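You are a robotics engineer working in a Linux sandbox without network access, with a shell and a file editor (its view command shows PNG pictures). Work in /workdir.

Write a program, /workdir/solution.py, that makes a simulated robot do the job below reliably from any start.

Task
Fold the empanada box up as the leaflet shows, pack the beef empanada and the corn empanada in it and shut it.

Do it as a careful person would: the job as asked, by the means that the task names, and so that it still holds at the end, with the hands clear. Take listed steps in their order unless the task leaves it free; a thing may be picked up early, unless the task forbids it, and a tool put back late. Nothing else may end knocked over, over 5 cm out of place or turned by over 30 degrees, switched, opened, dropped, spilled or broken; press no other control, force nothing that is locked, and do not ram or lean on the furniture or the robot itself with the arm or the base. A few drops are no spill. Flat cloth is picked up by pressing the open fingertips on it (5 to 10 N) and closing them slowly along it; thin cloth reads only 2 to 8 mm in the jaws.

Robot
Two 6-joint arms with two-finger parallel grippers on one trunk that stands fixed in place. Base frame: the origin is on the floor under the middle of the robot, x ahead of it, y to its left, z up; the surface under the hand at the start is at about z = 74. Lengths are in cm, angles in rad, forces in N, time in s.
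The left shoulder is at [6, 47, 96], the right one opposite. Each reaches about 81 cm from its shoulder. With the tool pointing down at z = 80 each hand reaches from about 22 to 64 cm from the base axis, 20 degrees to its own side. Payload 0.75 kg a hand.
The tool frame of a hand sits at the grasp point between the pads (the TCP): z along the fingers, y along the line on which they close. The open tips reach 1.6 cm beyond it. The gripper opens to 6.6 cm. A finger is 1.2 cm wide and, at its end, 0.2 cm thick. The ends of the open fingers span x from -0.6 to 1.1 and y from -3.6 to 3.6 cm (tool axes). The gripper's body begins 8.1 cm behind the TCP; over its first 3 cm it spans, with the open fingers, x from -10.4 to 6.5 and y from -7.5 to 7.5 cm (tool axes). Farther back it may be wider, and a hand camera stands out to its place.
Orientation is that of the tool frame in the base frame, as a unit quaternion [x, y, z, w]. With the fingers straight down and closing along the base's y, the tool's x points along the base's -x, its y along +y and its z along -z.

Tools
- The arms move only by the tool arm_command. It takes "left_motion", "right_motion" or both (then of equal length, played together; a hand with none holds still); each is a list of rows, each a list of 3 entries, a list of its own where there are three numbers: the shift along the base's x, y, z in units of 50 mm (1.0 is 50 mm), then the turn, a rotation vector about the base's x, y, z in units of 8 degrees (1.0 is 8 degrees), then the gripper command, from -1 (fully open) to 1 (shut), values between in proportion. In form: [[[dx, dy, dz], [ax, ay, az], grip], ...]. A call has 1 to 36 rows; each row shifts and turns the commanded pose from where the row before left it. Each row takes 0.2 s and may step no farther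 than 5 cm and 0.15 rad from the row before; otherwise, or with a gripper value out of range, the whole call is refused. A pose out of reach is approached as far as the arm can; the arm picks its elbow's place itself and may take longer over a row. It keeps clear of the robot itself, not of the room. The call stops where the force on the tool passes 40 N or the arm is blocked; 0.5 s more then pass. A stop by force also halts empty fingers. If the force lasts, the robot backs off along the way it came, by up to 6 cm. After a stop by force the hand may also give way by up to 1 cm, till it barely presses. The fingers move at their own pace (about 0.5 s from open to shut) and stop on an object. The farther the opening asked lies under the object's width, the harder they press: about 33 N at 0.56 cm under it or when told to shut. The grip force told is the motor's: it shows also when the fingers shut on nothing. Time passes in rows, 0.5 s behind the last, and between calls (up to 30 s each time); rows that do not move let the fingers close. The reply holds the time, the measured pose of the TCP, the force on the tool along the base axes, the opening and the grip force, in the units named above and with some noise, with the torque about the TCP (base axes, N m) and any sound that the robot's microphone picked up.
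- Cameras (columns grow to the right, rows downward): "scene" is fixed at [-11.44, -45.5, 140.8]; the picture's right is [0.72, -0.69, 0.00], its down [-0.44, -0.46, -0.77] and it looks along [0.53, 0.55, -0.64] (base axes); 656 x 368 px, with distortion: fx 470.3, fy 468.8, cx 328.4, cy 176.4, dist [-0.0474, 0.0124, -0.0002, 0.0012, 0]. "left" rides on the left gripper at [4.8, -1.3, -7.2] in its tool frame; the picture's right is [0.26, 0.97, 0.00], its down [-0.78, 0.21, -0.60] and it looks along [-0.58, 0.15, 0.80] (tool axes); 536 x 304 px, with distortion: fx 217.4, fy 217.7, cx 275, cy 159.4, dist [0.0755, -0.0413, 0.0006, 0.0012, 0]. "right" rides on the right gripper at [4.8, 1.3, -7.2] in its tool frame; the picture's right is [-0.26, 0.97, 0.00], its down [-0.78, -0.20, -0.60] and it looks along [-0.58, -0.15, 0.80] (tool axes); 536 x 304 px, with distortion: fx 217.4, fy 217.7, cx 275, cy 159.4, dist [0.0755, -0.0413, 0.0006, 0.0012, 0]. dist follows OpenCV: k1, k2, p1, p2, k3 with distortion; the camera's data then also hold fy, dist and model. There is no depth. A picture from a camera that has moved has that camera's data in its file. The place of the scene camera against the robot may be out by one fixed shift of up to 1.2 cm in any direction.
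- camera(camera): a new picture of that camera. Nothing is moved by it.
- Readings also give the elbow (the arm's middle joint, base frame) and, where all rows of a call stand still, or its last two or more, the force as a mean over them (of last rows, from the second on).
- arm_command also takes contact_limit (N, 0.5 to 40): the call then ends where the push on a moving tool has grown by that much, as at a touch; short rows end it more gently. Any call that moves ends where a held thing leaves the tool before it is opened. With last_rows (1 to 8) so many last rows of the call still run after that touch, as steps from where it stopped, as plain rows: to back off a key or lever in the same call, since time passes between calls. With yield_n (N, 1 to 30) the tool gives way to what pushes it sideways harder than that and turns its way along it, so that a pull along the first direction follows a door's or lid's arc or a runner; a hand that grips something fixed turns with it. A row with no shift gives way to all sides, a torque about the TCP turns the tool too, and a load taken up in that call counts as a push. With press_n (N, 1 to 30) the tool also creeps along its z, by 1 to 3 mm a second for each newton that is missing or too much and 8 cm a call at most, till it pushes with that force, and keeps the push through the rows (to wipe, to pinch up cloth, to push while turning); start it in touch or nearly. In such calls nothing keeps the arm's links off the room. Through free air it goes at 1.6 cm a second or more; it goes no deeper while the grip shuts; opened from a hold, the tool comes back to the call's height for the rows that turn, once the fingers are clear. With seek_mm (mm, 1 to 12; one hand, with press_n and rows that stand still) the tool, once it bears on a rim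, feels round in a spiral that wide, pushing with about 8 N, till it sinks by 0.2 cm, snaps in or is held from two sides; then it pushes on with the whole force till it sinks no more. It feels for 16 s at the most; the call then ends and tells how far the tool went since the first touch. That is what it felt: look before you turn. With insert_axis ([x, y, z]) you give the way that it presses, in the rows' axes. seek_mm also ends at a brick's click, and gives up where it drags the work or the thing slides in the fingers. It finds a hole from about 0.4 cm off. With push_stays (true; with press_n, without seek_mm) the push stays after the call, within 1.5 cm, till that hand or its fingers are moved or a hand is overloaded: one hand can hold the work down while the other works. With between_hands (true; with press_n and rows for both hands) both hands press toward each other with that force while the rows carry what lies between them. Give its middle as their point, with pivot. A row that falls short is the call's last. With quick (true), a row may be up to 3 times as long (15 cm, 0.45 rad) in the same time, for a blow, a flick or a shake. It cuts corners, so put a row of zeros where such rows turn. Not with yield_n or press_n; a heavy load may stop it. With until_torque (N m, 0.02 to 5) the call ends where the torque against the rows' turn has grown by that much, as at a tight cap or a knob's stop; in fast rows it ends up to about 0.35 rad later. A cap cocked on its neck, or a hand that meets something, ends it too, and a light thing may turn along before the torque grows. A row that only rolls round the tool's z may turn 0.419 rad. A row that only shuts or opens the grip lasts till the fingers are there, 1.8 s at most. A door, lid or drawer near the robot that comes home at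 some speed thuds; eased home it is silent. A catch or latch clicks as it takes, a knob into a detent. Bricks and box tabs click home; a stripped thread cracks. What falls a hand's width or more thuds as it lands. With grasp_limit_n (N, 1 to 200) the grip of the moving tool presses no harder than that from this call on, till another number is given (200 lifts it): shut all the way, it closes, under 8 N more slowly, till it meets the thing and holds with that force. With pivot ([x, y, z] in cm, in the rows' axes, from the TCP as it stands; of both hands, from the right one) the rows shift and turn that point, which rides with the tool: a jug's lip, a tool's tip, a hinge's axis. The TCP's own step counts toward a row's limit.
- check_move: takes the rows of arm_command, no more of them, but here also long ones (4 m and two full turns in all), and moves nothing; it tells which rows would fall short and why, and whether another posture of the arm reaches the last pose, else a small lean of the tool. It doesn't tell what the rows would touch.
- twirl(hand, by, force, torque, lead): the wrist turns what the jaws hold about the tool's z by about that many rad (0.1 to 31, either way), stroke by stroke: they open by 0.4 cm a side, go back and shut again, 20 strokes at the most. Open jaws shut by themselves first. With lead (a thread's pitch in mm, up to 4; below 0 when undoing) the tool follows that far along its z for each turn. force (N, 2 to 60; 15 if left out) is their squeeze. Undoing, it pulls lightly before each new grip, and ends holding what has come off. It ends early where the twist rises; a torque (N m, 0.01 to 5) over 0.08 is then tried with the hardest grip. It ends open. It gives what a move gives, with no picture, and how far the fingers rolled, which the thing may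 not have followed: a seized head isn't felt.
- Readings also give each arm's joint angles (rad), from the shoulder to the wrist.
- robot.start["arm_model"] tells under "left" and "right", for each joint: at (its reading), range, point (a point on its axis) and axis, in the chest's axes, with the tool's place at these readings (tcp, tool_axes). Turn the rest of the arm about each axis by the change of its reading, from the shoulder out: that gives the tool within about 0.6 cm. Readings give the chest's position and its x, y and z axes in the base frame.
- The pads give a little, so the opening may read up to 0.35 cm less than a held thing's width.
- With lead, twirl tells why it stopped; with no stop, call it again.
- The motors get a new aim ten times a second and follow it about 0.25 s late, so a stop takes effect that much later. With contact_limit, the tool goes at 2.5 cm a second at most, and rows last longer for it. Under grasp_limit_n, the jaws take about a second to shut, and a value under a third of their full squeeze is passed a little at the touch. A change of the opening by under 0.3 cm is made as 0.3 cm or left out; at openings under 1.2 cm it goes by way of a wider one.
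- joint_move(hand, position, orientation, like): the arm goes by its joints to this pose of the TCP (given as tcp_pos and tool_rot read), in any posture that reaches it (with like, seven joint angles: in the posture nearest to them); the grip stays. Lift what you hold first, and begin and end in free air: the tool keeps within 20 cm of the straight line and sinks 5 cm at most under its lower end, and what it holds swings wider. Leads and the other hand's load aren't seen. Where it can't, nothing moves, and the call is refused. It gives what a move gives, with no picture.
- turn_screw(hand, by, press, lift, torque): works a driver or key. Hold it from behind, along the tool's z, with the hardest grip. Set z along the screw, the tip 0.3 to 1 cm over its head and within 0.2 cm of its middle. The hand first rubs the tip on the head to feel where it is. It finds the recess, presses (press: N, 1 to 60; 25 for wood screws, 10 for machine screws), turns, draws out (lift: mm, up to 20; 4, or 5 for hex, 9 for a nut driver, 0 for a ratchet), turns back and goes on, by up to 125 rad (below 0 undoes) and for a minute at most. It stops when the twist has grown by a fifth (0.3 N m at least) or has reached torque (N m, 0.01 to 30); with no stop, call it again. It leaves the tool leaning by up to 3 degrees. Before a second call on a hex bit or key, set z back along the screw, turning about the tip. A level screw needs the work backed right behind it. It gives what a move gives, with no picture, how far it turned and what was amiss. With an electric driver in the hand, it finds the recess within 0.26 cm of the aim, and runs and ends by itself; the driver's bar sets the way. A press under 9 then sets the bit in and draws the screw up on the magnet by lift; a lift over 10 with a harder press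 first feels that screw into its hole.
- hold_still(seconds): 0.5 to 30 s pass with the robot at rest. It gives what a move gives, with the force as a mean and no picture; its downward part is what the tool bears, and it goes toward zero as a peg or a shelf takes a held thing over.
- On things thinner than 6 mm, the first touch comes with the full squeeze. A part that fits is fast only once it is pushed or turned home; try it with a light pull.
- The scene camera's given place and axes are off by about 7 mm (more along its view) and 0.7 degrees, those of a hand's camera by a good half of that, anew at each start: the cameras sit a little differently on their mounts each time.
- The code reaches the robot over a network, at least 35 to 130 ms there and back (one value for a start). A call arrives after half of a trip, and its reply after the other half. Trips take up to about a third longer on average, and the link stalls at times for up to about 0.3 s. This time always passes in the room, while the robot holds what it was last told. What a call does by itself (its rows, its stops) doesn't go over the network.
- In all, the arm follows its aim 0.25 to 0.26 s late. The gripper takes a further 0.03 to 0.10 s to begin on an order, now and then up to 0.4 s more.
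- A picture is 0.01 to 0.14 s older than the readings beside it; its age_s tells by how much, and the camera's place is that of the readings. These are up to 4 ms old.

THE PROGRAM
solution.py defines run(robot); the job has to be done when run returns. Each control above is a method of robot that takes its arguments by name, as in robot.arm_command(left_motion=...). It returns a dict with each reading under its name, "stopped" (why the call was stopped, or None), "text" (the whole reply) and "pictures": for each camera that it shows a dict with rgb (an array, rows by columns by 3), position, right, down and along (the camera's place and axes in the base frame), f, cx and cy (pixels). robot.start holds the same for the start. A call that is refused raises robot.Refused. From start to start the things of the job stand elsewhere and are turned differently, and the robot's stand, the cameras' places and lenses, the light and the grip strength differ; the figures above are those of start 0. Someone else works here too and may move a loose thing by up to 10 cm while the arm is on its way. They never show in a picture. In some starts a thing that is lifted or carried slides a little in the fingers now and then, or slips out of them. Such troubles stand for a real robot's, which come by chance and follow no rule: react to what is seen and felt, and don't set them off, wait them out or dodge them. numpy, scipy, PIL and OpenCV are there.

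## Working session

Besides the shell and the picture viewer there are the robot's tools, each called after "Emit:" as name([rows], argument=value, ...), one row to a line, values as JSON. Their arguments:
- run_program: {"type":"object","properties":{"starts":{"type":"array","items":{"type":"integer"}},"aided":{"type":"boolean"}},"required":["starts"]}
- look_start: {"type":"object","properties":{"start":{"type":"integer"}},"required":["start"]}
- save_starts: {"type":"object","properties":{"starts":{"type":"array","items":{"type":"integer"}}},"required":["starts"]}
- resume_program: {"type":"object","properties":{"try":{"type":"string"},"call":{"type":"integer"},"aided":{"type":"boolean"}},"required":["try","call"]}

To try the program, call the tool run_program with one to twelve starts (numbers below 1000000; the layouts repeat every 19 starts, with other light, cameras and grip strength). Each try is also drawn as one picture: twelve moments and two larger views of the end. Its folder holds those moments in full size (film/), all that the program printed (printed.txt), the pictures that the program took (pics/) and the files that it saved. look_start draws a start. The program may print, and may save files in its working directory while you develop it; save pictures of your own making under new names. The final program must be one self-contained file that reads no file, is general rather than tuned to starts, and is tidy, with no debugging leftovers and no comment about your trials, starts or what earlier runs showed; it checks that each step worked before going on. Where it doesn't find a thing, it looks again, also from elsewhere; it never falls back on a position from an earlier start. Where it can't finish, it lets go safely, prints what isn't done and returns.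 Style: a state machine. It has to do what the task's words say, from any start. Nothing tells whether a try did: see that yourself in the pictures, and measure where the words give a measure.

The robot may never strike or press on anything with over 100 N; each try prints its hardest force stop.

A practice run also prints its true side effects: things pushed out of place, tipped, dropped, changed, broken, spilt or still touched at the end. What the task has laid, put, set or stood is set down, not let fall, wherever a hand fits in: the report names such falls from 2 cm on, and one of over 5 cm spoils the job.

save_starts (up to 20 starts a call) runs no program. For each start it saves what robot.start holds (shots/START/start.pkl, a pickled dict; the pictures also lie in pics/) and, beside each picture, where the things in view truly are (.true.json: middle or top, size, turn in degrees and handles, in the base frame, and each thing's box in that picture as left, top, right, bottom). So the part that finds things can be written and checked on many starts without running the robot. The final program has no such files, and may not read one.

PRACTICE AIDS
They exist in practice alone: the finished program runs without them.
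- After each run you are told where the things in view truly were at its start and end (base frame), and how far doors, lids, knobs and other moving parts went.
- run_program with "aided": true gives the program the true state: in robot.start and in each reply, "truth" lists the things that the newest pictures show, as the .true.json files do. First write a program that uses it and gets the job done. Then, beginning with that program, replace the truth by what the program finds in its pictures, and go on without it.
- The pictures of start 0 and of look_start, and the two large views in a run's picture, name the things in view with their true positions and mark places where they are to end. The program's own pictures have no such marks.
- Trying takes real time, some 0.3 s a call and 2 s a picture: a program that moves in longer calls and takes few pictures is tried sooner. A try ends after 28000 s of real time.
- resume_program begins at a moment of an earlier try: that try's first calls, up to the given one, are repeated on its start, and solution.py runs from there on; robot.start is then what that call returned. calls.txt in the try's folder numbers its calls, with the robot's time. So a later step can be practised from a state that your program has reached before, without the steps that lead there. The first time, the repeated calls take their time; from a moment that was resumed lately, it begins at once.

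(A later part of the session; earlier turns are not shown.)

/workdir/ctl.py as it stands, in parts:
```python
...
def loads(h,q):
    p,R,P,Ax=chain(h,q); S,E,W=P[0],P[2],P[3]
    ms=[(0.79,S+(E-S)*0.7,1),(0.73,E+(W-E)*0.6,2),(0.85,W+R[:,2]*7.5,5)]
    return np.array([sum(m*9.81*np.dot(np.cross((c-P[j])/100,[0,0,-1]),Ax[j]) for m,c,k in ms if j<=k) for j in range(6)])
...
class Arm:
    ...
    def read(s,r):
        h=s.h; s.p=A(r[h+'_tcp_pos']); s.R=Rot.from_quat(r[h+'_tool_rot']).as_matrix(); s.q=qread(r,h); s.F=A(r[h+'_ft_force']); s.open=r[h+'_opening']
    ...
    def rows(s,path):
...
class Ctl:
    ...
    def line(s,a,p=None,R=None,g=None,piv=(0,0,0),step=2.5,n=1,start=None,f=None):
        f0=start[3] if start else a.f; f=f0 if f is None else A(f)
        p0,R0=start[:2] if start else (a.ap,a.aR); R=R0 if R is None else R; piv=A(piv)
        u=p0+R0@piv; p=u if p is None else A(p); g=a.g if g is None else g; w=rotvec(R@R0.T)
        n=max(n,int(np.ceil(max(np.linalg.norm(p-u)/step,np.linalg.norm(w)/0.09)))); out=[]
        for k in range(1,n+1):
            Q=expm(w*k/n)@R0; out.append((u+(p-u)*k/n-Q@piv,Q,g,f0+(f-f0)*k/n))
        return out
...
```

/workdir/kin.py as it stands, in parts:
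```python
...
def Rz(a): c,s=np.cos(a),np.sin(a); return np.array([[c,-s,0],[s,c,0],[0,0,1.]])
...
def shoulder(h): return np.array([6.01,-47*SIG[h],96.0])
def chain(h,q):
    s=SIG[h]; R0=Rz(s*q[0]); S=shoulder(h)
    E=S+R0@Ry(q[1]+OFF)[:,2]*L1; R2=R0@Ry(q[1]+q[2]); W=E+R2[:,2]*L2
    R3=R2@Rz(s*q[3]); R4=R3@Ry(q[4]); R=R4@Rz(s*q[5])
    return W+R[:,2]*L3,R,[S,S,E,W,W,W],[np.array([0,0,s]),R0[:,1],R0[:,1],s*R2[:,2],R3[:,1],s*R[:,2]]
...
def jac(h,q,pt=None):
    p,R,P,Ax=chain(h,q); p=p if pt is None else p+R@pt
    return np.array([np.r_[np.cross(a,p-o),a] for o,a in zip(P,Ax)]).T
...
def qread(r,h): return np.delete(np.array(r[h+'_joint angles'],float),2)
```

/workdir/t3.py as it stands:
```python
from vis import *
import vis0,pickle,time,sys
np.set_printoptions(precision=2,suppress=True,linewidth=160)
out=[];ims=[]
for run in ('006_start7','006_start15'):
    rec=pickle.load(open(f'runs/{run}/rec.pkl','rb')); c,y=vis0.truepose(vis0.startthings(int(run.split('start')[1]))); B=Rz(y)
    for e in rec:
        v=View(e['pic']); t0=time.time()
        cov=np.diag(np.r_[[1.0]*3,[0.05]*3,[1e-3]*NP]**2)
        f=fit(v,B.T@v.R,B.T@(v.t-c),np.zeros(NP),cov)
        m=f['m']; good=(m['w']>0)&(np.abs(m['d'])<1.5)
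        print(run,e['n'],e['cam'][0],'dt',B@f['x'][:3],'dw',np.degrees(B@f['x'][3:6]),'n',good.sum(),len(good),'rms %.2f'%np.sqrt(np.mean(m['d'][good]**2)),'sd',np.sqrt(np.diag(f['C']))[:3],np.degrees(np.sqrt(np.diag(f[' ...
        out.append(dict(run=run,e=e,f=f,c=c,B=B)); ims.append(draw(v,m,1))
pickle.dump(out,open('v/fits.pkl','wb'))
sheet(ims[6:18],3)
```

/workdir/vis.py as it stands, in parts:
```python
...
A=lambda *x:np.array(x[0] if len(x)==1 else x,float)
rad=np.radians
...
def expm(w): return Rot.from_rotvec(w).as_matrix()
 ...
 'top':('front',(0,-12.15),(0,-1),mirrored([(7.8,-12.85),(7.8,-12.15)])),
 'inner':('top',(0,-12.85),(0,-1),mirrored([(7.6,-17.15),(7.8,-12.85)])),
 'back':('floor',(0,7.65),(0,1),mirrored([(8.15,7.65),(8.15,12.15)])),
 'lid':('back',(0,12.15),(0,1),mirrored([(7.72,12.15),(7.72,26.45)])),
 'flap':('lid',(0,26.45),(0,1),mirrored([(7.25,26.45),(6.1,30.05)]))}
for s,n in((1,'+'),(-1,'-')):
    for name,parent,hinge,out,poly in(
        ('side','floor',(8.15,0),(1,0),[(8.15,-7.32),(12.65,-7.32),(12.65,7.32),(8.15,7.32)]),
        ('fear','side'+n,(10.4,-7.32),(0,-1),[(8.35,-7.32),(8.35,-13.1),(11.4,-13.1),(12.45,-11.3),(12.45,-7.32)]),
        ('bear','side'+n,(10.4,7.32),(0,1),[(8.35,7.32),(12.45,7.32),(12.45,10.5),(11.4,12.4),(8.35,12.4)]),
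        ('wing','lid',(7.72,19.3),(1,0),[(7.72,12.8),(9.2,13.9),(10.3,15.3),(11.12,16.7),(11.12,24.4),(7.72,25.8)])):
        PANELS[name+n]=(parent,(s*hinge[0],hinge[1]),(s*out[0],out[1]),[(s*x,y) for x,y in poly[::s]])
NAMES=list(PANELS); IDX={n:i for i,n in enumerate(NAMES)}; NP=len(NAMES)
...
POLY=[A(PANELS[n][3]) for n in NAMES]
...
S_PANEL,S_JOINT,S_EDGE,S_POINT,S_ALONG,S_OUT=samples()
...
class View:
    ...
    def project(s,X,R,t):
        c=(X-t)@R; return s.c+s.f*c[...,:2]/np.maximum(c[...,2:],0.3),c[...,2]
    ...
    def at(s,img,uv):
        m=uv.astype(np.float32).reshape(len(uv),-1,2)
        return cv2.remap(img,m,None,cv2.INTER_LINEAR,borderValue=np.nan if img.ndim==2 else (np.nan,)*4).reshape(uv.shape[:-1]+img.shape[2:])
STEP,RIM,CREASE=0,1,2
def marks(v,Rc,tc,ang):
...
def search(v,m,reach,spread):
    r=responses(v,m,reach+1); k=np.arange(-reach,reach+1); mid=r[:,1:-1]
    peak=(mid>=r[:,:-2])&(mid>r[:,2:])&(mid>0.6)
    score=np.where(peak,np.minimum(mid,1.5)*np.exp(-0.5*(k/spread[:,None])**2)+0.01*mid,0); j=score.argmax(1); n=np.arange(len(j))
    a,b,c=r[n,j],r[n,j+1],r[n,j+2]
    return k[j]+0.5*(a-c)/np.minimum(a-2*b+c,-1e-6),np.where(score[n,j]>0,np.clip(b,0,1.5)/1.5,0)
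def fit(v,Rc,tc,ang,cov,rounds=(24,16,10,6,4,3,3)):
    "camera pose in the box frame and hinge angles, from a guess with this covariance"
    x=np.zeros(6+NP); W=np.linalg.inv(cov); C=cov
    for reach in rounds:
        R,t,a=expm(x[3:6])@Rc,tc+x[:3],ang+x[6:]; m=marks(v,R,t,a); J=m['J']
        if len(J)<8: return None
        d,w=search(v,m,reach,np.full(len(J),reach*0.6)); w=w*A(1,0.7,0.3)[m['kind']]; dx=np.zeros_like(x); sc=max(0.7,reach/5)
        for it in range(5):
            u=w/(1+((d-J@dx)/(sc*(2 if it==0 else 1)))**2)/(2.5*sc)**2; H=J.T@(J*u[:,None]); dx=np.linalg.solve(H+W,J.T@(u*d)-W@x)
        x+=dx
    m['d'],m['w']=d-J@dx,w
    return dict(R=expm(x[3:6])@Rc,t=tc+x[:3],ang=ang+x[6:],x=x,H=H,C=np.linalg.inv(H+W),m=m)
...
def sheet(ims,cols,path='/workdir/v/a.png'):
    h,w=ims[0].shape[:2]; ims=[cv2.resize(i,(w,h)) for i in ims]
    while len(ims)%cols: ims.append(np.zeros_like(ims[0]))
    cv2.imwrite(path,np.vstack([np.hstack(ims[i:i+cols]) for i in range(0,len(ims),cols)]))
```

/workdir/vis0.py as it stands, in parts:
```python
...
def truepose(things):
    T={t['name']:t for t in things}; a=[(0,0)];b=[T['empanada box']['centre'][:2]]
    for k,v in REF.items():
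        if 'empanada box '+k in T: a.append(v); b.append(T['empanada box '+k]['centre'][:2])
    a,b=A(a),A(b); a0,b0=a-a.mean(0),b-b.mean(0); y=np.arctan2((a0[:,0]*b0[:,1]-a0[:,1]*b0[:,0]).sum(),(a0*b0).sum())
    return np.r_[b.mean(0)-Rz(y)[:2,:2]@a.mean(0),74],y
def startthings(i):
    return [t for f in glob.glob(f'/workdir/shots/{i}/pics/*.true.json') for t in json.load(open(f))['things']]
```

View /workdir/v/a.png

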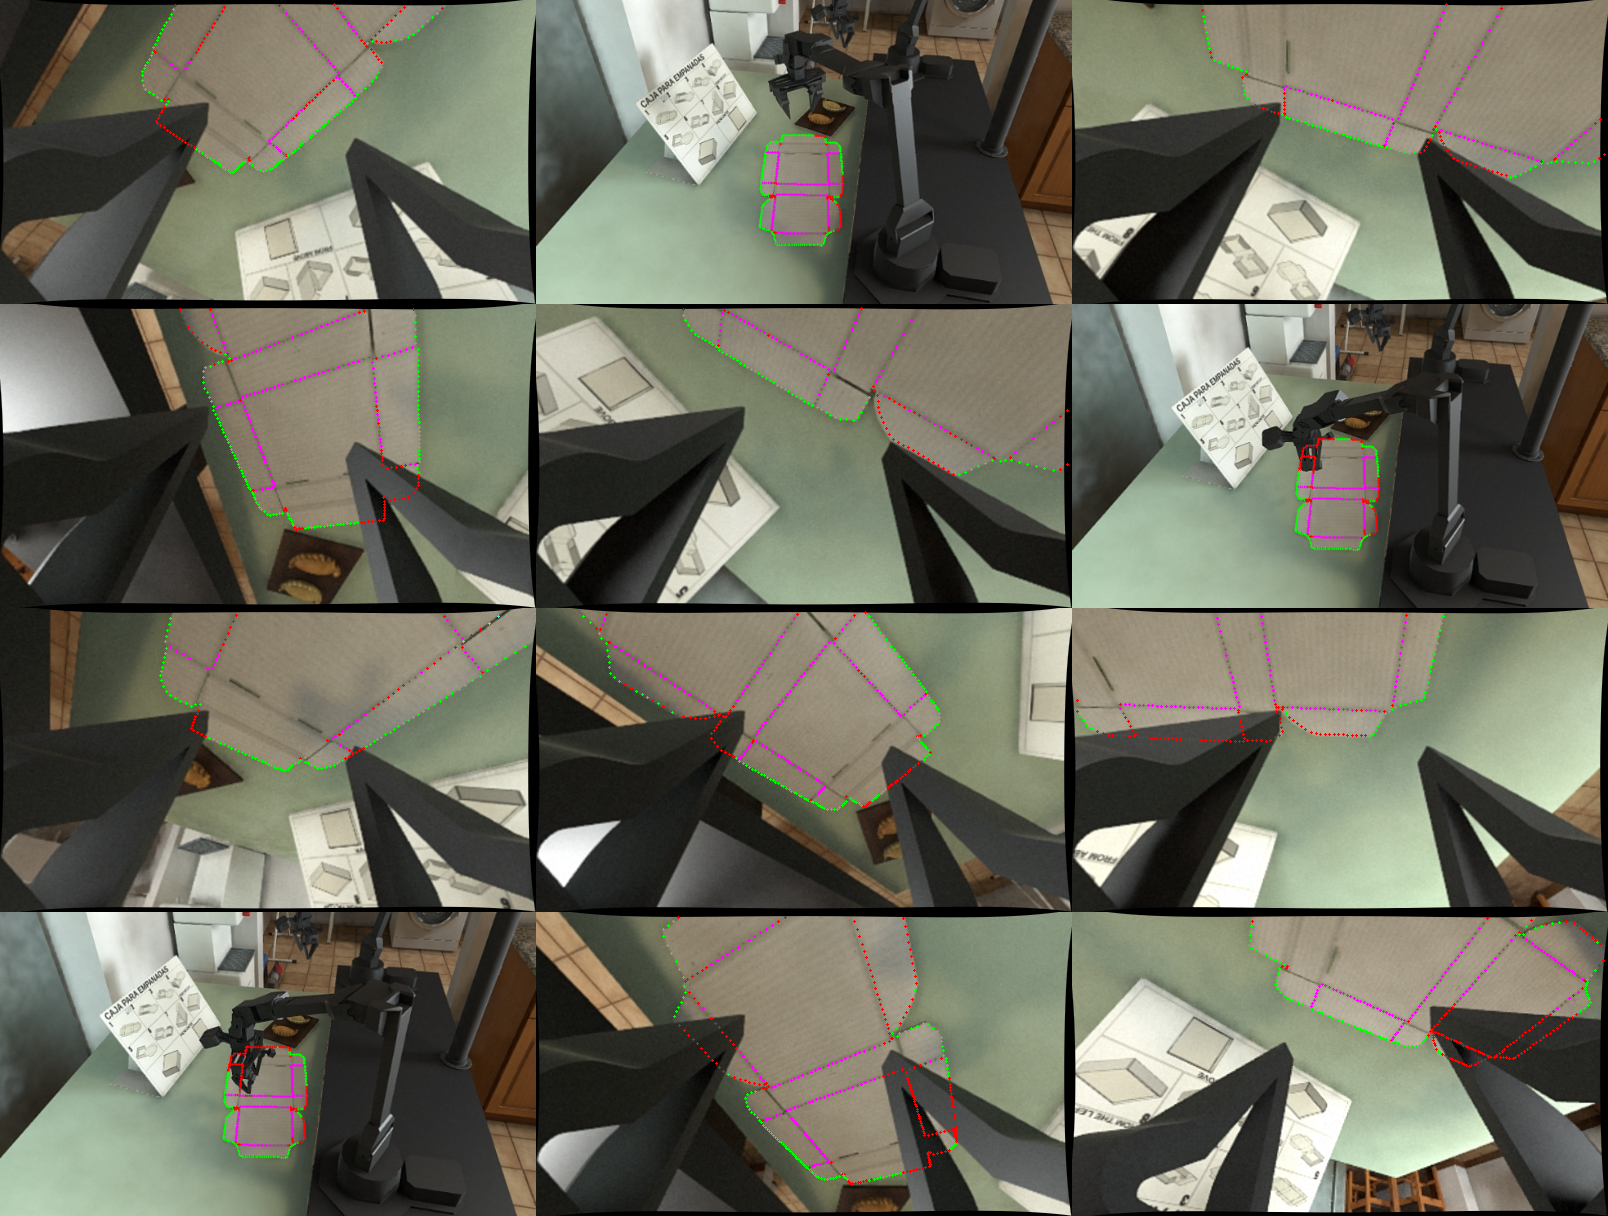

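```bash
cd /workdir && cat > t4.py <<'EOF'
from vis import *
import vis,pickle
np.set_printoptions(precision=2,suppress=True,linewidth=160)
out=[o for o in pickle.load(open('v/fits.pkl','rb')) if o['e']['cam']!='scene']
keys={}; data=[]
for o in out:
    v=View(o['e']['pic']); f=o['f']; m=marks(v,f['R'],f['t'],np.zeros(NP)); d,w=search(v,m,6,np.full(len(m['i']),4.))
    if (w>0).sum()<80: continue
    i=m['i']; G=-m['J'][:,:3]; g=(G*S_OUT[i]).sum(1); cols=[]
    for a,k in zip(i,m['kind']):
        n=NAMES[S_PANEL[a]]; P=POLY[S_PANEL[a]]; p,q=P[S_EDGE[a]],P[(S_EDGE[a]+1)%len(P)]
        p,q=sorted([(abs(p[0]),p[1]),(abs(q[0]),q[1])],key=lambda t:t[::-1]); key=(n.strip('+-'),int(k),tuple(map(float,p)),tuple(map(float,q)))
        p,q=A(p),A(q); L=np.linalg.norm(q-p); u=np.linalg.norm(A(abs(S_POINT[a,0]),S_POINT[a,1])-p)/L if L>0 else 0.5
        cols.append((keys.setdefault(key,len(keys)),u))
    data.append((m,d,w,g,cols))
K=len(keys); N=2*K+6*len(data)+1; rows=[];rhs=[];ws=[]
for n,(m,d,w,g,cols) in enumerate(data):
    for r in np.flatnonzero((w>0)&(m['kind']!=1)):
        a=np.zeros(N); k,u=cols[r]; a[2*k]=g[r]*(1-u); a[2*k+1]=g[r]*u; a[2*K+6*n:2*K+6*n+6]=m['J'][r,:6]; a[-1]=m['kind'][r]==0; rows.append(a); rhs.append(d[r]); ws.append(w[r])
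J,d,w=A(rows),A(rhs),A(ws); pr=np.r_[np.repeat([1/0.02**2 if k[1]==2 else 1/0.5**2 for k in keys],2),np.tile([1,1,1,400,400,400],len(data)),1]
x=np.zeros(N)
for it in range(8):
    u=w/(1+((d-J@x)/(2 if it<3 else .7))**2)/1.0; x=np.linalg.solve(J.T@(J*u[:,None])+np.diag(pr),J.T@(u*d))
print('rms',np.sqrt(np.median((d-J@x)**2))*1.48,'step bias px',x[-1])
for key,k in sorted(keys.items()):
    n=(np.abs(J[:,2*k])>0).sum()
    if n>15: print(key,x[2*k:2*k+2],n)
EOF
python3 t4.py
```

```text
rms 0.46271045629913193 step bias px 0.9037978813587744
('back', 2, (8.15, 7.65), (8.15, 7.65)) [0.01 0.01] 543
('bear', 0, (8.35, 12.4), (11.4, 12.4)) [0.03 0.01] 133
('bear', 0, (12.45, 7.32), (12.45, 10.5)) [-0.01 -0.01] 145
('bear', 0, (12.45, 10.5), (11.4, 12.4)) [-0.03  0.04] 83
('bear', 2, (8.35, 7.32), (12.45, 7.32)) [0.02 0.02] 192
('fear', 0, (8.35, -13.1), (8.35, -7.32)) [-0.24  0.02] 23
('fear', 0, (8.35, -13.1), (11.4, -13.1)) [0.05 0.03] 173
('fear', 0, (11.4, -13.1), (12.45, -11.3)) [ 0.03 -0.08] 99
('fear', 0, (12.45, -11.3), (12.45, -7.32)) [-0.09 -0.06] 226
('fear', 2, (8.35, -7.32), (12.45, -7.32)) [-0. -0.] 239
('flap', 0, (6.1, 30.05), (6.1, 30.05)) [-0.02 -0.02] 152
('flap', 0, (7.25, 26.45), (6.1, 30.05)) [-0.12 -0.13] 121
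('flap', 2, (7.25, 26.45), (7.25, 26.45)) [-0. -0.] 221
('inner', 0, (7.6, -17.15), (7.6, -17.15)) [0.02 0.02] 341
('inner', 0, (7.6, -17.15), (7.8, -12.85)) [-0.08 -0.  ] 222
('lid', 0, (7.72, 12.15), (7.72, 26.45)) [ 0.03 -0.03] 50
('lid', 0, (7.72, 26.45), (7.72, 26.45)) [-0.03 -0.03] 25
('lid', 2, (7.72, 12.15), (7.72, 12.15)) [-0.02 -0.02] 465
('side', 0, (12.65, -7.32), (12.65, 7.32)) [-0.08 -0.01] 815
('side', 2, (8.15, -7.32), (8.15, 7.32)) [0.01 0.02] 952
('top', 0, (7.8, -12.85), (7.8, -12.15)) [-0.01 -0.01] 16
('wing', 0, (7.72, 12.8), (9.2, 13.9)) [0.17 0.36] 67
('wing', 0, (9.2, 13.9), (10.3, 15.3)) [0.33 0.27] 86
('wing', 0, (10.3, 15.3), (11.12, 16.7)) [0.26 0.15] 55
('wing', 0, (11.12, 16.7), (11.12, 24.4)) [0.27 0.22] 298
('wing', 0, (11.12, 24.4), (7.72, 25.8)) [-0.03 -0.06] 130
('wing', 2, (7.72, 12.8), (7.72, 25.8)) [0.04 0.  ] 566
```

```bash
cd /workdir && python3 - <<'EOF'
s=open('vis.py').read()
s=s.replace("[(7.72,12.8),(9.2,13.9),(10.3,15.3),(11.12,16.7),(11.12,24.4),(7.72,25.8)]","[(7.72,12.58),(9.45,13.65),(10.55,15.15),(11.37,16.75),(11.37,24.25),(7.72,25.75)]")
s=s.replace("[(7.25,26.45),(6.1,30.05)]","[(7.12,26.45),(5.97,30.03)]").replace("(12.45,-11.3),(12.45,-7.32)","(12.4,-11.3),(12.4,-7.32)").replace("(12.65,-7.32),(12.65,7.32)","(12.62,-7.32),(12.62,7.32)").replace("(7.6,-17.15)","(7.53,-17.17)").replace("-13.1)","-13.14)")
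s=s.replace("return k[j]+0.5*(a-c)/np.minimum(a-2*b+c,-1e-6),","return k[j]+0.5*(a-c)/np.minimum(a-2*b+c,-1e-6)-0.9*(m['kind']==STEP),")
s=s.replace("/(2.5*sc)**2","/(2*sc)**2").replace("A(1,0.7,0.3)","A(1,0.7,0.7)")
open('vis.py','w').write(s)
EOF
python3 t3.py > /dev/null; cat > t5.py <<'EOF'
from vis import *
from kin import *
from ctl import loads
import pickle
np.set_printoptions(precision=2,suppress=True,linewidth=170)
out=pickle.load(open('v/fits.pkl','rb'))
for run in ('006_start7','006_start15'):
  for h in ('left','right'):
    S=[o for o in out if o['run']==run and o['e']['cam']==h and (o['f']['m']['w']>0).sum()>60]
    for model in ('off','off+sag','off+sag+base'):
        Js=[];Hs=[];ys=[]
        for o in S:
            q=qread(o['e']['r'],h); p,R,P,Ax=chain(h,q); cam=A(o['e']['pic']['position']); B=o['B']; B6=np.kron(np.eye(2),B)
            Jq=jac(h,q,R.T@(cam-p)); G=loads(h,q)
            Jb=np.eye(6); Jb[:3,3:]=np.array([np.cross(a,cam-shoulder(h)) for a in np.eye(3)]).T
            Js.append(np.c_[Jq,Jq*G,np.kron(np.eye(2),R),Jb]); H=o['f']['H'][:6,:6]; H=B6@H@B6.T
            x=B6@o['f']['x'][:6]; W=np.diag(1/A([1.]*3+[.05]*3)**2); ys.append(np.linalg.solve(H,(H+W)@x)); Hs.append(H)
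        sd=np.r_[[.02]*3,[.05]*3,A(0,.002,.003,.02,.03,0)*('sag' in model)+1e-6,[.25]*3,[.005]*3,A([.3]*3+[.01]*3)*('base' in model)+1e-6]
        M=sum(J.T@H@J for J,H in zip(Js,Hs))+np.diag(1/sd**2); x=np.linalg.solve(M,sum(J.T@H@y for J,H,y in zip(Js,Hs,ys)))
        chi=[(y-J@x)@H@(y-J@x) for J,H,y in zip(Js,Hs,ys)]
        print(run,h,model,'chi2',A(chi).round(0)); print('    off deg',np.degrees(x[:6]),'sag deg/Nm',np.degrees(x[7:11]),'cam',x[12:15],np.degrees(x[15:18]),'base',x[18:21],np.degrees(x[21:]))
EOF
python3 t5.py
```

```text
006_start7 left off chi2 [ 4.  5.  3.  3.  9.  3.  4. 12. 12.  4.  4.]
    off deg [-0.84  0.02  0.06  2.3  -0.61 -4.98] sag deg/Nm [ 0. -0. -0.  0.] cam [ 0.12 -0.25  0.08] [-0.13  0.09  0.08] base [0. 0. 0.] [ 0. -0.  0.]
006_start7 left off+sag chi2 [ 4.  3.  3.  3.  7.  3.  3. 12.  5.  1.  2.]
    off deg [-0.88 -0.42  0.69  2.35 -0.54 -5.05] sag deg/Nm [ 0.05 -0.18  0.24  0.3 ] cam [ 0.08 -0.24  0.16] [-0.13  0.15  0.08] base [ 0.  0. -0.] [0. 0. 0.]
006_start7 left off+sag+base chi2 [3. 3. 3. 3. 9. 3. 2. 7. 4. 1. 1.]
    off deg [-0.59 -0.44  0.84  2.39 -0.57 -4.94] sag deg/Nm [ 0.05 -0.19  0.13  0.2 ] cam [ 0.05 -0.25  0.14] [-0.16  0.2   0.08] base [0.15 0.09 0.  ] [-0.04  0.06  0.15]
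006_start7 right off chi2 [16. 11. 19.  3. 26.  2. 25. 77.]
    off deg [ 1.32  1.23 -1.14 -4.18  0.25  2.19] sag deg/Nm [-0.  0. -0.  0.] cam [ 0.27 -0.24 -0.49] [ 0.43 -0.43  0.1 ] base [ 0.  0. -0.] [0. 0. 0.]
006_start7 right off+sag chi2 [ 8.  8.  3.  4. 16. 10. 19. 28.]
    off deg [ 1.29  0.71 -1.25 -4.12  0.13  2.21] sag deg/Nm [-0.03  0.16  1.8   1.58] cam [ 0.15 -0.27 -0.02] [ 0.37 -0.25  0.06] base [-0.  0.  0.] [0. 0. 0.]
006_start7 right off+sag+base chi2 [ 8.  7.  2.  4.  4.  9. 10. 10.]
    off deg [ 0.79 -0.05 -1.44 -4.13  0.4   1.93] sag deg/Nm [-0.02  0.24  1.37  1.13] cam [ 0.23 -0.41 -0.22] [ 0.13 -0.41  0.08] base [-0.19  0.44 -0.2 ] [-0.57  0.21  0.2 ]
006_start15 left off chi2 [27. 33. 51. 46. 19. 31. 64. 35. 18. 53. 33.]
    off deg [-2.48  0.69 -1.92  5.24  3.7  -1.05] sag deg/Nm [-0. -0. -0.  0.] cam [-0.09  0.08 -0.12] [-0.11 -0.72 -0.  ] base [ 0.  0. -0.] [-0.  0.  0.]
006_start15 left off+sag chi2 [25. 38. 44. 42. 17. 35. 50. 31. 17. 51. 39.]
    off deg [-2.52  0.71 -1.48  5.28  3.81 -1.11] sag deg/Nm [ 0.   -0.16 -0.19  0.45] cam [-0.12  0.11 -0.11] [-0.06 -0.67  0.  ] base [ 0.  0. -0.] [-0.  0.  0.]
006_start15 left off+sag+base chi2 [ 6. 15.  7. 18.  6.  3.  7. 10.  7.  2.  6.]
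    off deg [-1.35  0.76 -0.98  5.18  3.36 -0.3 ] sag deg/Nm [-0.02 -0.01  0.96  0.27] cam [-0.29 -0.06  0.01] [-0.32 -0.38  0.03] base [0.96 0.46 0.36] [-0.88  0.33  0.34]
006_start15 right off chi2 [0. 1.]
    off deg [ 1.46  0.47 -0.   -4.96 -0.83  1.22] sag deg/Nm [ 0. -0.  0. -0.] cam [0.16 0.23 0.12] [ 0.18 -0.11 -0.01] base [0. 0. 0.] [-0. -0.  0.]
006_start15 right off+sag chi2 [0. 1.]
    off deg [ 1.41  0.17 -0.03 -4.94 -0.81  1.16] sag deg/Nm [ 0.05 -0.    0.02 -0.05] cam [0.17 0.25 0.13] [ 0.15 -0.07 -0.01] base [-0.  0.  0.] [-0. -0.  0.]
006_start15 right off+sag+base chi2 [0. 1.]
    off deg [ 1.11  0.06  0.03 -4.77 -0.8   1.04] sag deg/Nm [ 0.05  0.    0.12 -0.02] cam [0.19 0.19 0.13] [ 0.15 -0.08 -0.  ] base [0.   0.08 0.01] [-0.15 -0.09  0.28]
```

```bash
cd /workdir
cat > t6.py <<'EOF'
from vis import *
import pickle
ims=[]
for i in (3,9):
  st=pickle.load(open(f'shots/{i}/start.pkl','rb'))
  for h in ('left','right'):
    v=View(st['pictures'][h]); p=A(st[h+'_tcp_pos']); R=Rot.from_quat(st[h+'_tool_rot']).as_matrix()
    if i==3: print(h,R.T@(v.t-p),(R.T@v.R).round(4).tolist())
    im=cv2.resize(np.clip((v.img[...,::-1]/255)**0.6*255,0,255).astype(np.uint8),None,fx=3,fy=3,interpolation=cv2.INTER_CUBIC)
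    for y in(-3.3,-3.5,3.3,3.5):
      for x in(-.6,0,.6):
        for z in (1.6,0):
          uv,_=v.project(p+R@A(x,y,z),v.R,v.t); cv2.circle(im,tuple(np.round((uv+.5)*3-.5).astype(int).tolist()),1,(0,0,255) if z else (255,0,0),-1)
    ims.append(im[240:620,400:1250])
sheet(ims,2)
EOF
python3 t6.py
```

```text
left [ 4.87149228 -1.2963659  -7.16186417] [[0.2574, -0.776, -0.5757], [0.9663, 0.2064, 0.1538], [-0.0005, -0.5959, 0.803]]
right [ 4.79156626  1.31308903 -7.23972306] [[-0.2546, -0.7768, -0.5761], [0.967, -0.2037, -0.1527], [0.0012, -0.5959, 0.803]]
```

View /workdir/v/a.png

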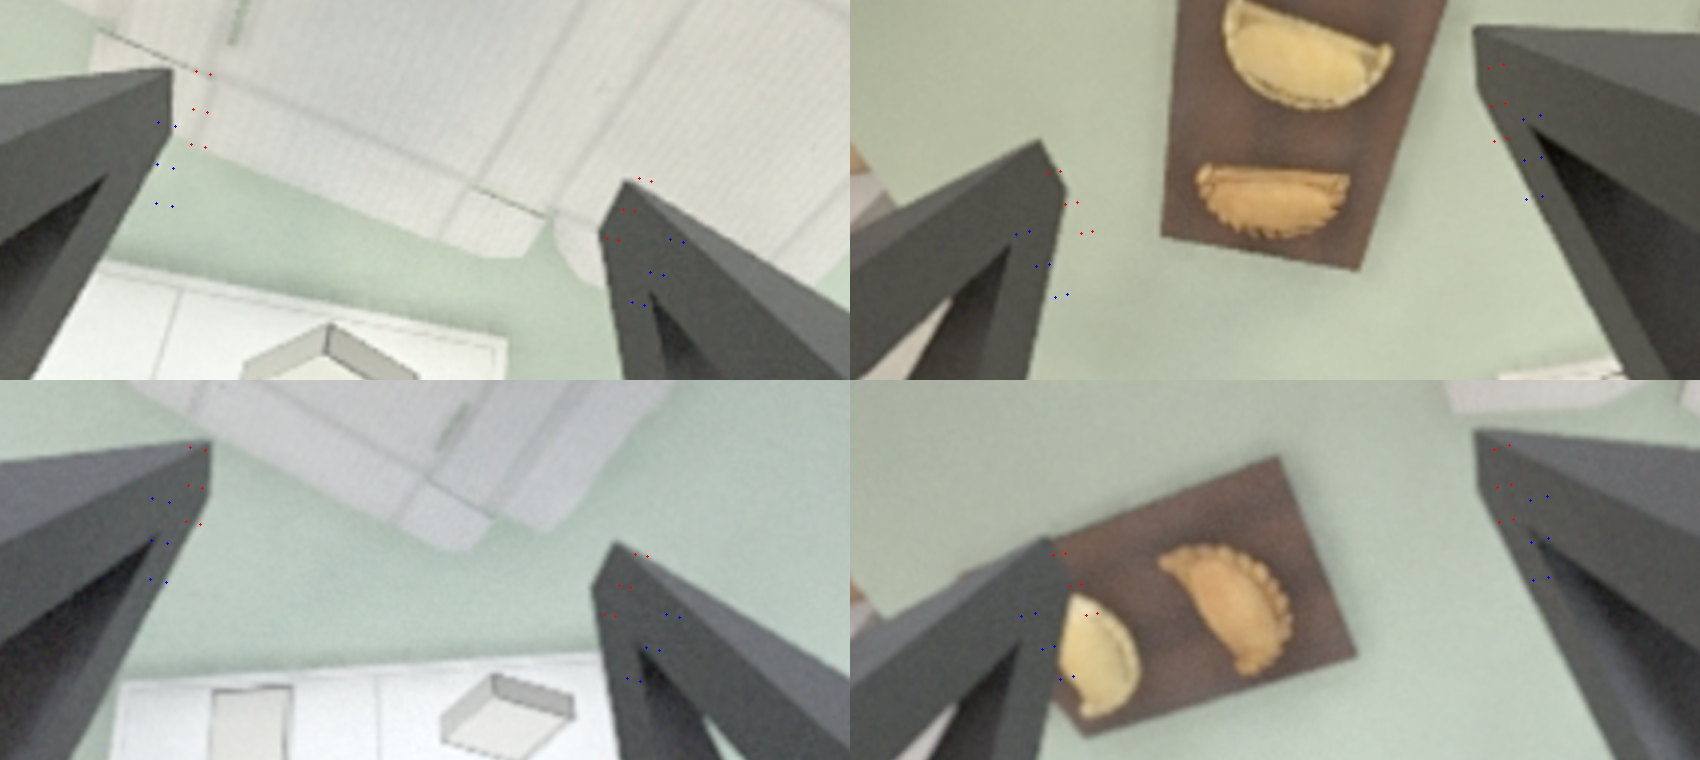

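```bash
cd /workdir && cat > t7.py <<'EOF'
from vis import *
import pickle
from scipy.optimize import least_squares
np.set_printoptions(precision=3,suppress=True,linewidth=170)
def segs(g):
    a,b,c,d,e,z,y,y2=g; out=[]
    for s in(1,-1):
        M=A(1,s,1); p,q=A(-a,y2,z),A(b,y,z)
        out+=[(A(-a-c,y2+d,z-1.6)*M,p*M,s),(p*M,q*M,s),(q*M,A(b+e,y,z-1.6)*M,s)]
    return out
U=np.linspace(0.15,0.85,6)
def pts(g):
    P=A([a+(b-a)*u for a,b,s in segs(g) for u in U]); E=A([b-a for a,b,s in segs(g) for u in U]); S=A([s for a,b,s in segs(g) for u in U]); return P,E,S
def proj(v,R,t,x,g):
    P,E,S=pts(g); R=expm(x[3:])@R; t=t+x[:3]; uv=v.project(P,R,t)[0]; e=v.project(P+0.01*E,R,t)[0]-uv; e/=np.hypot(*e.T)[:,None]
    return uv,np.c_[-e[:,1],e[:,0]]*S[:,None]
def measure(v,uv,n,reach):
    k=np.arange(-reach-2,reach+3); f=np.nan_to_num(v.at(v.img.mean(-1),uv[:,None]+k[None,:,None]*n[:,None]))
    r=(f[:,3:-1]-f[:,1:-3]); ratio=(f[:,4:]+8)/(f[:,:-4]+8); r=r*(ratio>1.35)*(f[:,:-4]<95); j=np.clip(r.argmax(1),1,r.shape[1]-2); i=np.arange(len(j)); a,b,c=r[i,j-1],r[i,j],r[i,j+1]
    return uv+n*(j-reach+np.clip(0.5*(a-c)/np.minimum(a-2*b+c,-1e-6),-1,1))[:,None],b>12
g=A(.55,.55,.35,.6,.3,1.6,3.3,3.35); D=[]
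for i in range(19):
  st=pickle.load(open(f'shots/{i}/start.pkl','rb'))
  for h in ('left','right'):
    v=View(st['pictures'][h]); p=A(st[h+'_tcp_pos']); R=Rot.from_quat(st[h+'_tool_rot']).as_matrix(); D.append(dict(v=v,R=R.T@v.R,t=R.T@(v.t-p),x=np.zeros(6),i=i,h=h))
SD=A([.25]*3+[.005]*3)
def res(d,x,g):
    uv,n=proj(d['v'],d['R'],d['t'],x,g); return ((d['m']-uv)*n).sum(1)*d['ok']
for rep in range(3):
  for d in D:
    for reach in ((22,14,8,4) if rep==0 else (5,3)):
        uv,n=proj(d['v'],d['R'],d['t'],d['x'],g); d['m'],d['ok']=measure(d['v'],uv,n,reach)
        d['x']=least_squares(lambda x:np.r_[res(d,x,g)/max(0.7,reach/6),x/SD],d['x'],loss='soft_l1').x
  def allres(z): return np.r_[np.concatenate([np.r_[res(d,z[8+6*k:14+6*k],z[:8])/0.5,z[8+6*k:14+6*k]/SD] for k,d in enumerate(D)]),(z[:8]-A(.55,.55,.35,.6,.3,1.6,3.3,3.35))/A(.3,.3,1,1,1,.1,.05,.1)]
  from scipy.sparse import lil_matrix
  sp=lil_matrix((42*len(D)+8,8+6*len(D))); sp[:,:8]=1
  for k in range(len(D)): sp[42*k:42*k+42,8+6*k:14+6*k]=1
  z=least_squares(allres,np.r_[g,np.concatenate([d['x'] for d in D])],loss='soft_l1',jac_sparsity=sp,x_scale='jac',max_nfev=25).x; g=z[:8]
  for k,d in enumerate(D): d['x']=z[8+6*k:14+6*k]
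  print(g,'median res',np.median(np.abs(np.concatenate([res(d,d['x'],g)[d['ok']] for d in D]))))
X=A([d['x'] for d in D]); print('mean',X.mean(0),'sd',X.std(0))
print([(d['i'],d['h'][0],int((d['ok']&(np.abs(res(d,d['x'],g))<1)).sum())) for d in D])
for d in D:
    if d['i'] in(7,15): print(d['i'],d['h'],d['x'][:3],np.degrees(d['x'][3:]))
print('given t mean',np.mean([d['t'] for d in D[::2]],0),np.std([d['t'] for d in D[::2]],0))
EOF
python3 t7.py
```

```text
[ 0.553  0.353 -0.089  0.351 -0.292  1.61   3.225  2.748] median res 0.1901408464060107
[ 0.694  0.279  0.01   1.653 -0.35   1.595  3.254  2.566] median res 0.25093219637317543
[ 0.614  0.407 -0.092  1.405 -0.337  1.626  3.184  2.577] median res 0.21712674029999407
mean [-0.048 -0.034  0.057  0.    -0.     0.   ] sd [0.549 0.224 0.434 0.002 0.001 0.001]
[(0, 'l', 11), (0, 'r', 8), (1, 'l', 12), (1, 'r', 11), (2, 'l', 11), (2, 'r', 9), (3, 'l', 6), (3, 'r', 12), (4, 'l', 10), (4, 'r', 12), (5, 'l', 12), (5, 'r', 15), (6, 'l', 7), (6, 'r', 8), (7, 'l', 10), (7, 'r', 12), (8, 'l', 12), (8, 'r', 12), (9, 'l', 6), (9, 'r', 18), (10, 'l', 12), (10, 'r', 2), (11, 'l', 5), (11, 'r', 13), (12, 'l', 11), (12, 'r', 12), (13, 'l', 13), (13, 'r', 7), (14, 'l', 12), (14, 'r', 14), (15, 'l', 12), (15, 'r', 10), (16, 'l', 12), (16, 'r', 4), (17, 'l', 12), (17, 'r', 10), (18, 'l', 2), (18, 'r', 7)]
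7 left [ 0.199 -0.287 -0.288] [ 0.013 -0.034 -0.003]
7 right [ 0.399 -0.465 -0.045] [-0.009  0.072  0.051]
15 left [-0.011 -0.028  0.002] [ 0.098  0.023 -0.014]
15 right [ 0.258 -0.035 -0.478] [ 0.048 -0.034  0.032]
given t mean [ 4.851 -1.249 -7.174] [0.059 0.051 0.026]
```

```bash
cd /workdir && sed -i 's/np.c_\[-e\[:,1\],e\[:,0\]\]\*S\[:,None\]/np.c_[e[:,1],-e[:,0]]*S[:,None]*SGN/' t7.py && sed -i 's/^U=np.linspace/SGN=1\nU=np.linspace/' t7.py && cat >> t7.py <<'EOF'
ims=[]
for d in D[6:8]+D[18:20]:
    v=d['v']; im=cv2.resize(v.img[...,::-1].astype(np.uint8),None,fx=2,fy=2); uv,n=proj(v,d['R'],d['t'],d['x'],g)
    for a,b,ok in zip(uv,n,d['ok']): cv2.line(im,tuple((a*2+.5).round().astype(int).tolist()),tuple((a*2+b*8+.5).round().astype(int).tolist()),(0,255,0) if ok else (0,0,255),1)
    ims.append(im[140:400,280:850])
sheet(ims,2)
EOF
python3 t7.py
```

```text
[ 0.318  0.915 -0.171  0.282  0.527  1.611  3.272  3.263] median res 0.18670072826443274
[ 0.126  0.909  0.116 -0.036  0.569  1.625  3.271  3.275] median res 0.17932305440443574
[0.064 0.913 0.319 0.02  0.574 1.615 3.277 3.261] median res 0.1402995678325584
mean [-0.006 -0.049 -0.036  0.001  0.    -0.003] sd [0.313 0.227 0.432 0.006 0.002 0.008]
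[(0, 'l', 33), (0, 'r', 31), (1, 'l', 36), (1, 'r', 22), (2, 'l', 36), (2, 'r', 36), (3, 'l', 36), (3, 'r', 35), (4, 'l', 36), (4, 'r', 36), (5, 'l', 36), (5, 'r', 29), (6, 'l', 36), (6, 'r', 36), (7, 'l', 36), (7, 'r', 36), (8, 'l', 36), (8, 'r', 36), (9, 'l', 36), (9, 'r', 30), (10, 'l', 35), (10, 'r', 31), (11, 'l', 36), (11, 'r', 30), (12, 'l', 36), (12, 'r', 35), (13, 'l', 36), (13, 'r', 26), (14, 'l', 36), (14, 'r', 27), (15, 'l', 34), (15, 'r', 36), (16, 'l', 36), (16, 'r', 36), (17, 'l', 35), (17, 'r', 22), (18, 'l', 36), (18, 'r', 27)]
7 left [ 0.021 -0.277  0.249] [ 0.389  0.118 -0.074]
7 right [ 0.108 -0.439 -0.132] [ 0.018 -0.016  0.05 ]
15 left [-0.31  -0.139 -0.093] [ 0.192 -0.171 -0.858]
15 right [ 0.103 -0.018  0.174] [-0.103  0.112  0.133]
given t mean [ 4.851 -1.249 -7.174] [0.059 0.051 0.026]
```

View /workdir/v/a.png

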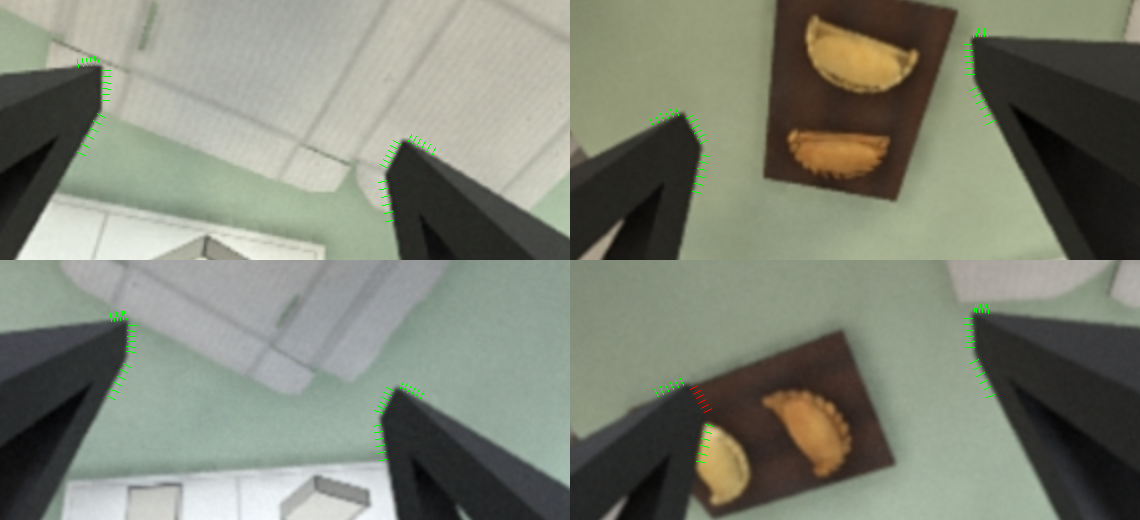

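```bash
cd /workdir && python3 - <<'EOF'
s=open('t7.py').read()
a=s.index("  from scipy.sparse"); b=s.index("  for k,d in enumerate(D): d['x']=z")
s=s[:a]+"""  z=np.r_[g,np.concatenate([d['x'] for d in D])]
  for it in range(3):
    r0=allres(z); J=np.zeros((len(r0),len(z)))
    for c in range(8): zz=z.copy(); zz[c]+=1e-5; J[:,c]=(allres(zz)-r0)/1e-5
    for c in range(6):
        zz=z.copy(); zz[8+c::6]+=1e-6; dr=(allres(zz)-r0)/1e-6
        for k in range(len(D)): J[42*k:42*k+42,8+6*k+c]=dr[42*k:42*k+42]
    w=1/(1+r0**2); w[:42*len(D)].reshape(-1,42)[:,36:]=1; w[-8:]=1
    z=z-np.linalg.solve(J.T@(J*w[:,None]),J.T@(w*r0))
  g=z[:8]
"""+s[b:]
s=s.replace("for rep in range(3)","for rep in range(5)").replace("A(.3,.3,1,1,1,.1,.05,.1)","A(1,1,1,1,1,.3,.02,.05)").replace("g=A(.55,.55,.35,.6,.3,1.6,3.3,3.35)","g=A(.1,.9,.3,.3,.5,1.6,3.3,3.3)").replace("SD=A([.25]*3+[.005]*3)","SD=A([.3]*3+[.004]*3)")
open('t7.py','w').write(s)
EOF
python3 t7.py
```

```text
[0.1   0.906 0.321 0.05  0.556 1.678 3.299 3.28 ] median res 0.17714125293273936
[0.083 0.908 0.395 0.065 0.569 1.67  3.299 3.28 ] median res 0.1380811194068329
[0.082 0.907 0.403 0.068 0.572 1.67  3.299 3.28 ] median res 0.13277687527113052
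[0.083 0.907 0.405 0.069 0.573 1.67  3.299 3.28 ] median res 0.13389003091823934
[0.083 0.907 0.405 0.069 0.573 1.67  3.299 3.281] median res 0.1361219222090655
mean [-0.002 -0.039 -0.002  0.001  0.    -0.002] sd [0.312 0.236 0.362 0.003 0.001 0.005]
[(0, 'l', 32), (0, 'r', 30), (1, 'l', 36), (1, 'r', 34), (2, 'l', 35), (2, 'r', 36), (3, 'l', 34), (3, 'r', 34), (4, 'l', 35), (4, 'r', 35), (5, 'l', 34), (5, 'r', 29), (6, 'l', 35), (6, 'r', 35), (7, 'l', 36), (7, 'r', 36), (8, 'l', 36), (8, 'r', 36), (9, 'l', 36), (9, 'r', 30), (10, 'l', 34), (10, 'r', 29), (11, 'l', 35), (11, 'r', 31), (12, 'l', 35), (12, 'r', 35), (13, 'l', 32), (13, 'r', 27), (14, 'l', 36), (14, 'r', 27), (15, 'l', 32), (15, 'r', 36), (16, 'l', 32), (16, 'r', 36), (17, 'l', 33), (17, 'r', 23), (18, 'l', 36), (18, 'r', 26)]
7 left [ 0.043 -0.33   0.269] [ 0.161  0.054 -0.124]
7 right [ 0.124 -0.432 -0.134] [ 0.032 -0.013  0.042]
15 left [-0.316 -0.106 -0.118] [ 0.247 -0.026 -0.469]
15 right [ 0.13  -0.001  0.183] [-0.036  0.045  0.09 ]
given t mean [ 4.851 -1.249 -7.174] [0.059 0.051 0.026]
```

```bash
cd /workdir
grep -h -i -E "short|stopp|reach|block" runs/*/log.txt | cut -c1-420 | awk '!s[substr($0,length($0)-60)]++' | head -12; python3 -c "import black" ; python3 -c "import autopep8"; python3 -c "import pyflakes"; python3 -c "import numba"; python3 -c "
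import pickle
st=pickle.load(open('shots/7/start.pkl','rb')); print(st['text'][:1500]); print(st.keys())"
```

```text
11 R y-17.5 t=14.7 |r p[38.61, -9.31, 78.35] e[-0.17, 1.68, -1.21] ea2.2 F[0.2, -0.1, 1.4] o6.57 STOP stopped in row 2 (right hand): the force on the tool passed its limit at 40 N (the readings are from after the stop); the commanded pose is now the measured one | box [36.1, 8.2, 74.1] y9 t0  stops so far: 1, the hardest at 40 N stopped in row 2 (right hand): the force on the tool passed its limit at 40 N (the readin
12 R y-17 t=17.4 |r p[39.34, -8.65, 78.4] e[-0.86, 1.48, -1.25] ea1.4 F[-0.7, 0.5, 1.7] o6.56 STOP stopped in row 9 (right hand): the force on the tool passed its limit at 40 N (the readings are from after the stop); the commanded pose is now the measured one | box [36.1, 8.2, 74.1] y9 t0  stops so far: 2, the hardest at 40 N stopped in row 9 (right hand): the force on the tool passed its limit at 40 N (the readings 
59 m t=80.1 |l p[41.54, 10.52, 86.5] e[-11.54, 19.48, 1.5] ea179.0 F[-0.1, -2.6, -1.0] o6.59 |r p[40.97, -11.04, 85.98] e[-10.97, -18.96, 2.02] ea37.2 F[4.3, 3.3, -2.5] o6.59 | box?  left hand out of reach, approached as far as the arm can: row 1 (row 1: joint 6 at its end (1 is at the shoulder); short by 0.9 cm and 0.105 rad)
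59 m t=82.3 |l p[41.48, 10.24, 86.65] e[-11.48, 19.76, 1.35] ea178.8 F[0.5, -2.6, -1.7] o6.6 |r p[40.87, -11.05, 86.16] e[-10.87, -18.95, 1.84] ea36.6 F[4.5, 3.4, -2.1] o6.6 | box?  left hand out of reach, approached as far as the arm can: row 1 (row 1: joint 6 at its end (1 is at the shoulder); short by 0.8 cm and 0.105 rad)
12 R down |r e[-0.05, -0.2, -2.43] 0.7 F[-3, -6, 10] | box [36.3, 8.0, 74.1] y9 t0  right hand out of reach, approached as far as the arm can: row 2 (row 2: the arm would meet the robot's body; short by 0.5 cm and 0.0 rad)
6 L drag |l e[1.26, 0.17, 0.16] 0.9 F[-10, 7, 7] | box [38.9, 7.4, 74.1] y10 t0  left hand out of reach, approached as far as the arm can: row 10 (row 10: joint 2 at its end (1 is at the shoulder); short by 0.5 cm and 0.0 rad)
7 L press |l e[1.23, 0.15, 0.15] 0.2 F[1, -4, 18] | box [38.9, 7.4, 74.1] y10 t0  left hand out of reach, approached as far as the arm can: row 3 (row 3: joint 2 at its end (1 is at the shoulder); short by 0.9 cm and 0.017 rad)
9 R down |r e[-0.18, -0.05, -1.52] 0.5 F[1, -3, 6] | box [38.9, 7.4, 74.1] y10 t0  right hand out of reach, approached as far as the arm can: row 3 (row 3: the arm would meet the robot's body; short by 0.6 cm and 0.0 rad)
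26 fold130 |r e[-0.55, 1.39, -0.5] 0.4 F[3, 0, -1] | box [32.6, 15.8, 74.2] y174 t0 Flap=120 stopped in row 6 (right hand): the force on the tool passed its limit at 46 N (the readings are from after the stop) (hand on the other arm); the commanded pose is now the measured one
time_s: 0.0
left_tcp_pos: [33.18, 12.17, 101.75]
left_tool_rot: [0.001, 1.0, 0.009, -0.008]
left_ft_force: [0.9, 0.1, 0.2]
left_moment: [0.04, 0.0, -0.02]
left_opening: 6.6
left_finger_force: 0.1
left_joint angles: [0.908, 0.304, 0.0, 1.304, 0.002, 1.559, 0.904]
left_elbow: [15.0, 35.4, 122.81]
right_tcp_pos: [41.63, -25.42, 100.74]
right_tool_rot: [-0.003, 1.0, -0.005, -0.009]
right_ft_force: [0.5, 0.0, -0.2]
right_moment: [0.02, 0.0, 0.03]
right_opening: 6.6
right_finger_force: 0.0
right_joint angles: [0.545, 0.216, 0.0, 1.464, 0.002, 1.482, 0.538]
right_elbow: [16.5, -40.69, 123.99]
chest position: [0.01, 0.01, 95.99]
chest axes: [[1.0, 0.0, 0.0], [0.0, 1.0, 0.0], [0.0, 0.0, 1.0]]
dict_keys(['stopped', 'text', 'time_s', 'left_tcp_pos', 'left_tool_rot', 'left_ft_force', 'left_moment', 'left_opening', 'left_finger_force', 'left_joint angles', 'left_elbow', 'right_tcp_pos', 'right_tool_rot', 'right_ft_force', 'right_moment', 'right_opening', 'right_finger_force', 'right_joint angles', 'right_elbow', 'chest position', 'chest axes', 'pictures', 'arm_model'])Traceback (most recent call last):
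  File "<string>", line 1, in <module>
    import black
ModuleNotFoundError: No module named 'black'
Traceback (most recent call last):
  File "<string>", line 1, in <module>
    import autopep8
ModuleNotFoundError: No module named 'autopep8'
Traceback (most recent call last):
  File "<string>", line 1, in <module>
    import pyflakes
ModuleNotFoundError: No module named 'pyflakes'
Traceback (most recent call last):
  File "<string>", line 1, in <module>
    import numba
ModuleNotFoundError: No module named 'numba'
```

```bash
cd /workdir && cat > t8.py <<'EOF'
from vis import *
import vis0,pickle
ims=[];L=[]
for i in range(19):
    st=pickle.load(open(f'shots/{i}/start.pkl','rb')); th={t['name']:t for t in vis0.startthings(i)}; c,y=vis0.truepose(list(th.values()))
    s=2.6; X,Y=np.meshgrid(np.arange(100,-5,-1/s),np.arange(80,-60,-1/s),indexing='ij'); P=np.dstack([X,Y,X*0+74]); im=np.zeros(P.shape,np.float32)
    for cam in('left','right','scene'):
        v=View(st['pictures'][cam]); uv,z=v.project(P,v.R,v.t); w=v.at(v.img,uv); ok=(z>1)&(np.nan_to_num(w).mean(-1)>(70 if cam!='scene' else 0)); ok&=(np.nan_to_num(w).mean(-1)>70)|(im.mean(-1)==0); im[ok]=w[ok]
    im=np.ascontiguousarray(im[...,::-1].astype(np.uint8)); px=lambda p:(int((80-p[1])*s),int((100-p[0])*s))
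    for sh in((6,47),(6,-47)): cv2.circle(im,px(sh),int(58*s),(0,255,255),1)
    cv2.line(im,px((18,80)),px((18,-60)),(255,255,0),1)
    for n,t in th.items():
        if ('leaf' in n or 'board' in n) and 'size' in t:
            q=A(t['centre'][:2])+(A([[1,1],[1,-1],[-1,-1],[-1,1]])*A(t['size'][:2])/2)@Rz(rad(t['yaw']))[:2,:2].T; cv2.polylines(im,[np.int32([px(p) for p in q])],True,(255,0,255),1)
    cv2.putText(im,str(i),(3,18),0,0.7,(0,0,255),2); ims.append(im)
    L.append({n:{k:t[k] for k in('centre','yaw','size') if k in t} for n,t in th.items() if not n.startswith('empanada box ')})
pickle.dump(L,open('v/layouts.pkl','wb')); print([k for k in L[0]], L[0])
sheet(ims,5)
EOF
python3 t8.py
```

```text
['empanada box', 'beef empanada', 'corn empanada', 'serving board'] {'empanada box': {'centre': [41.8, 21.8, 74.1], 'yaw': 164.0, 'size': [16.3, 15.3, 0.3]}, 'beef empanada': {'centre': [34.4, -21.6, 76.1], 'yaw': 32.0, 'size': [9.4, 4.4, 2.5]}, 'corn empanada': {'centre': [38.7, -30.7, 76.1], 'yaw': 17.0, 'size': [9.4, 4.4, 2.5]}, 'serving board': {'centre': [36.5, -26.1, 74.4], 'yaw': 25.0, 'size': [15.0, 21.0, 0.8]}}
```

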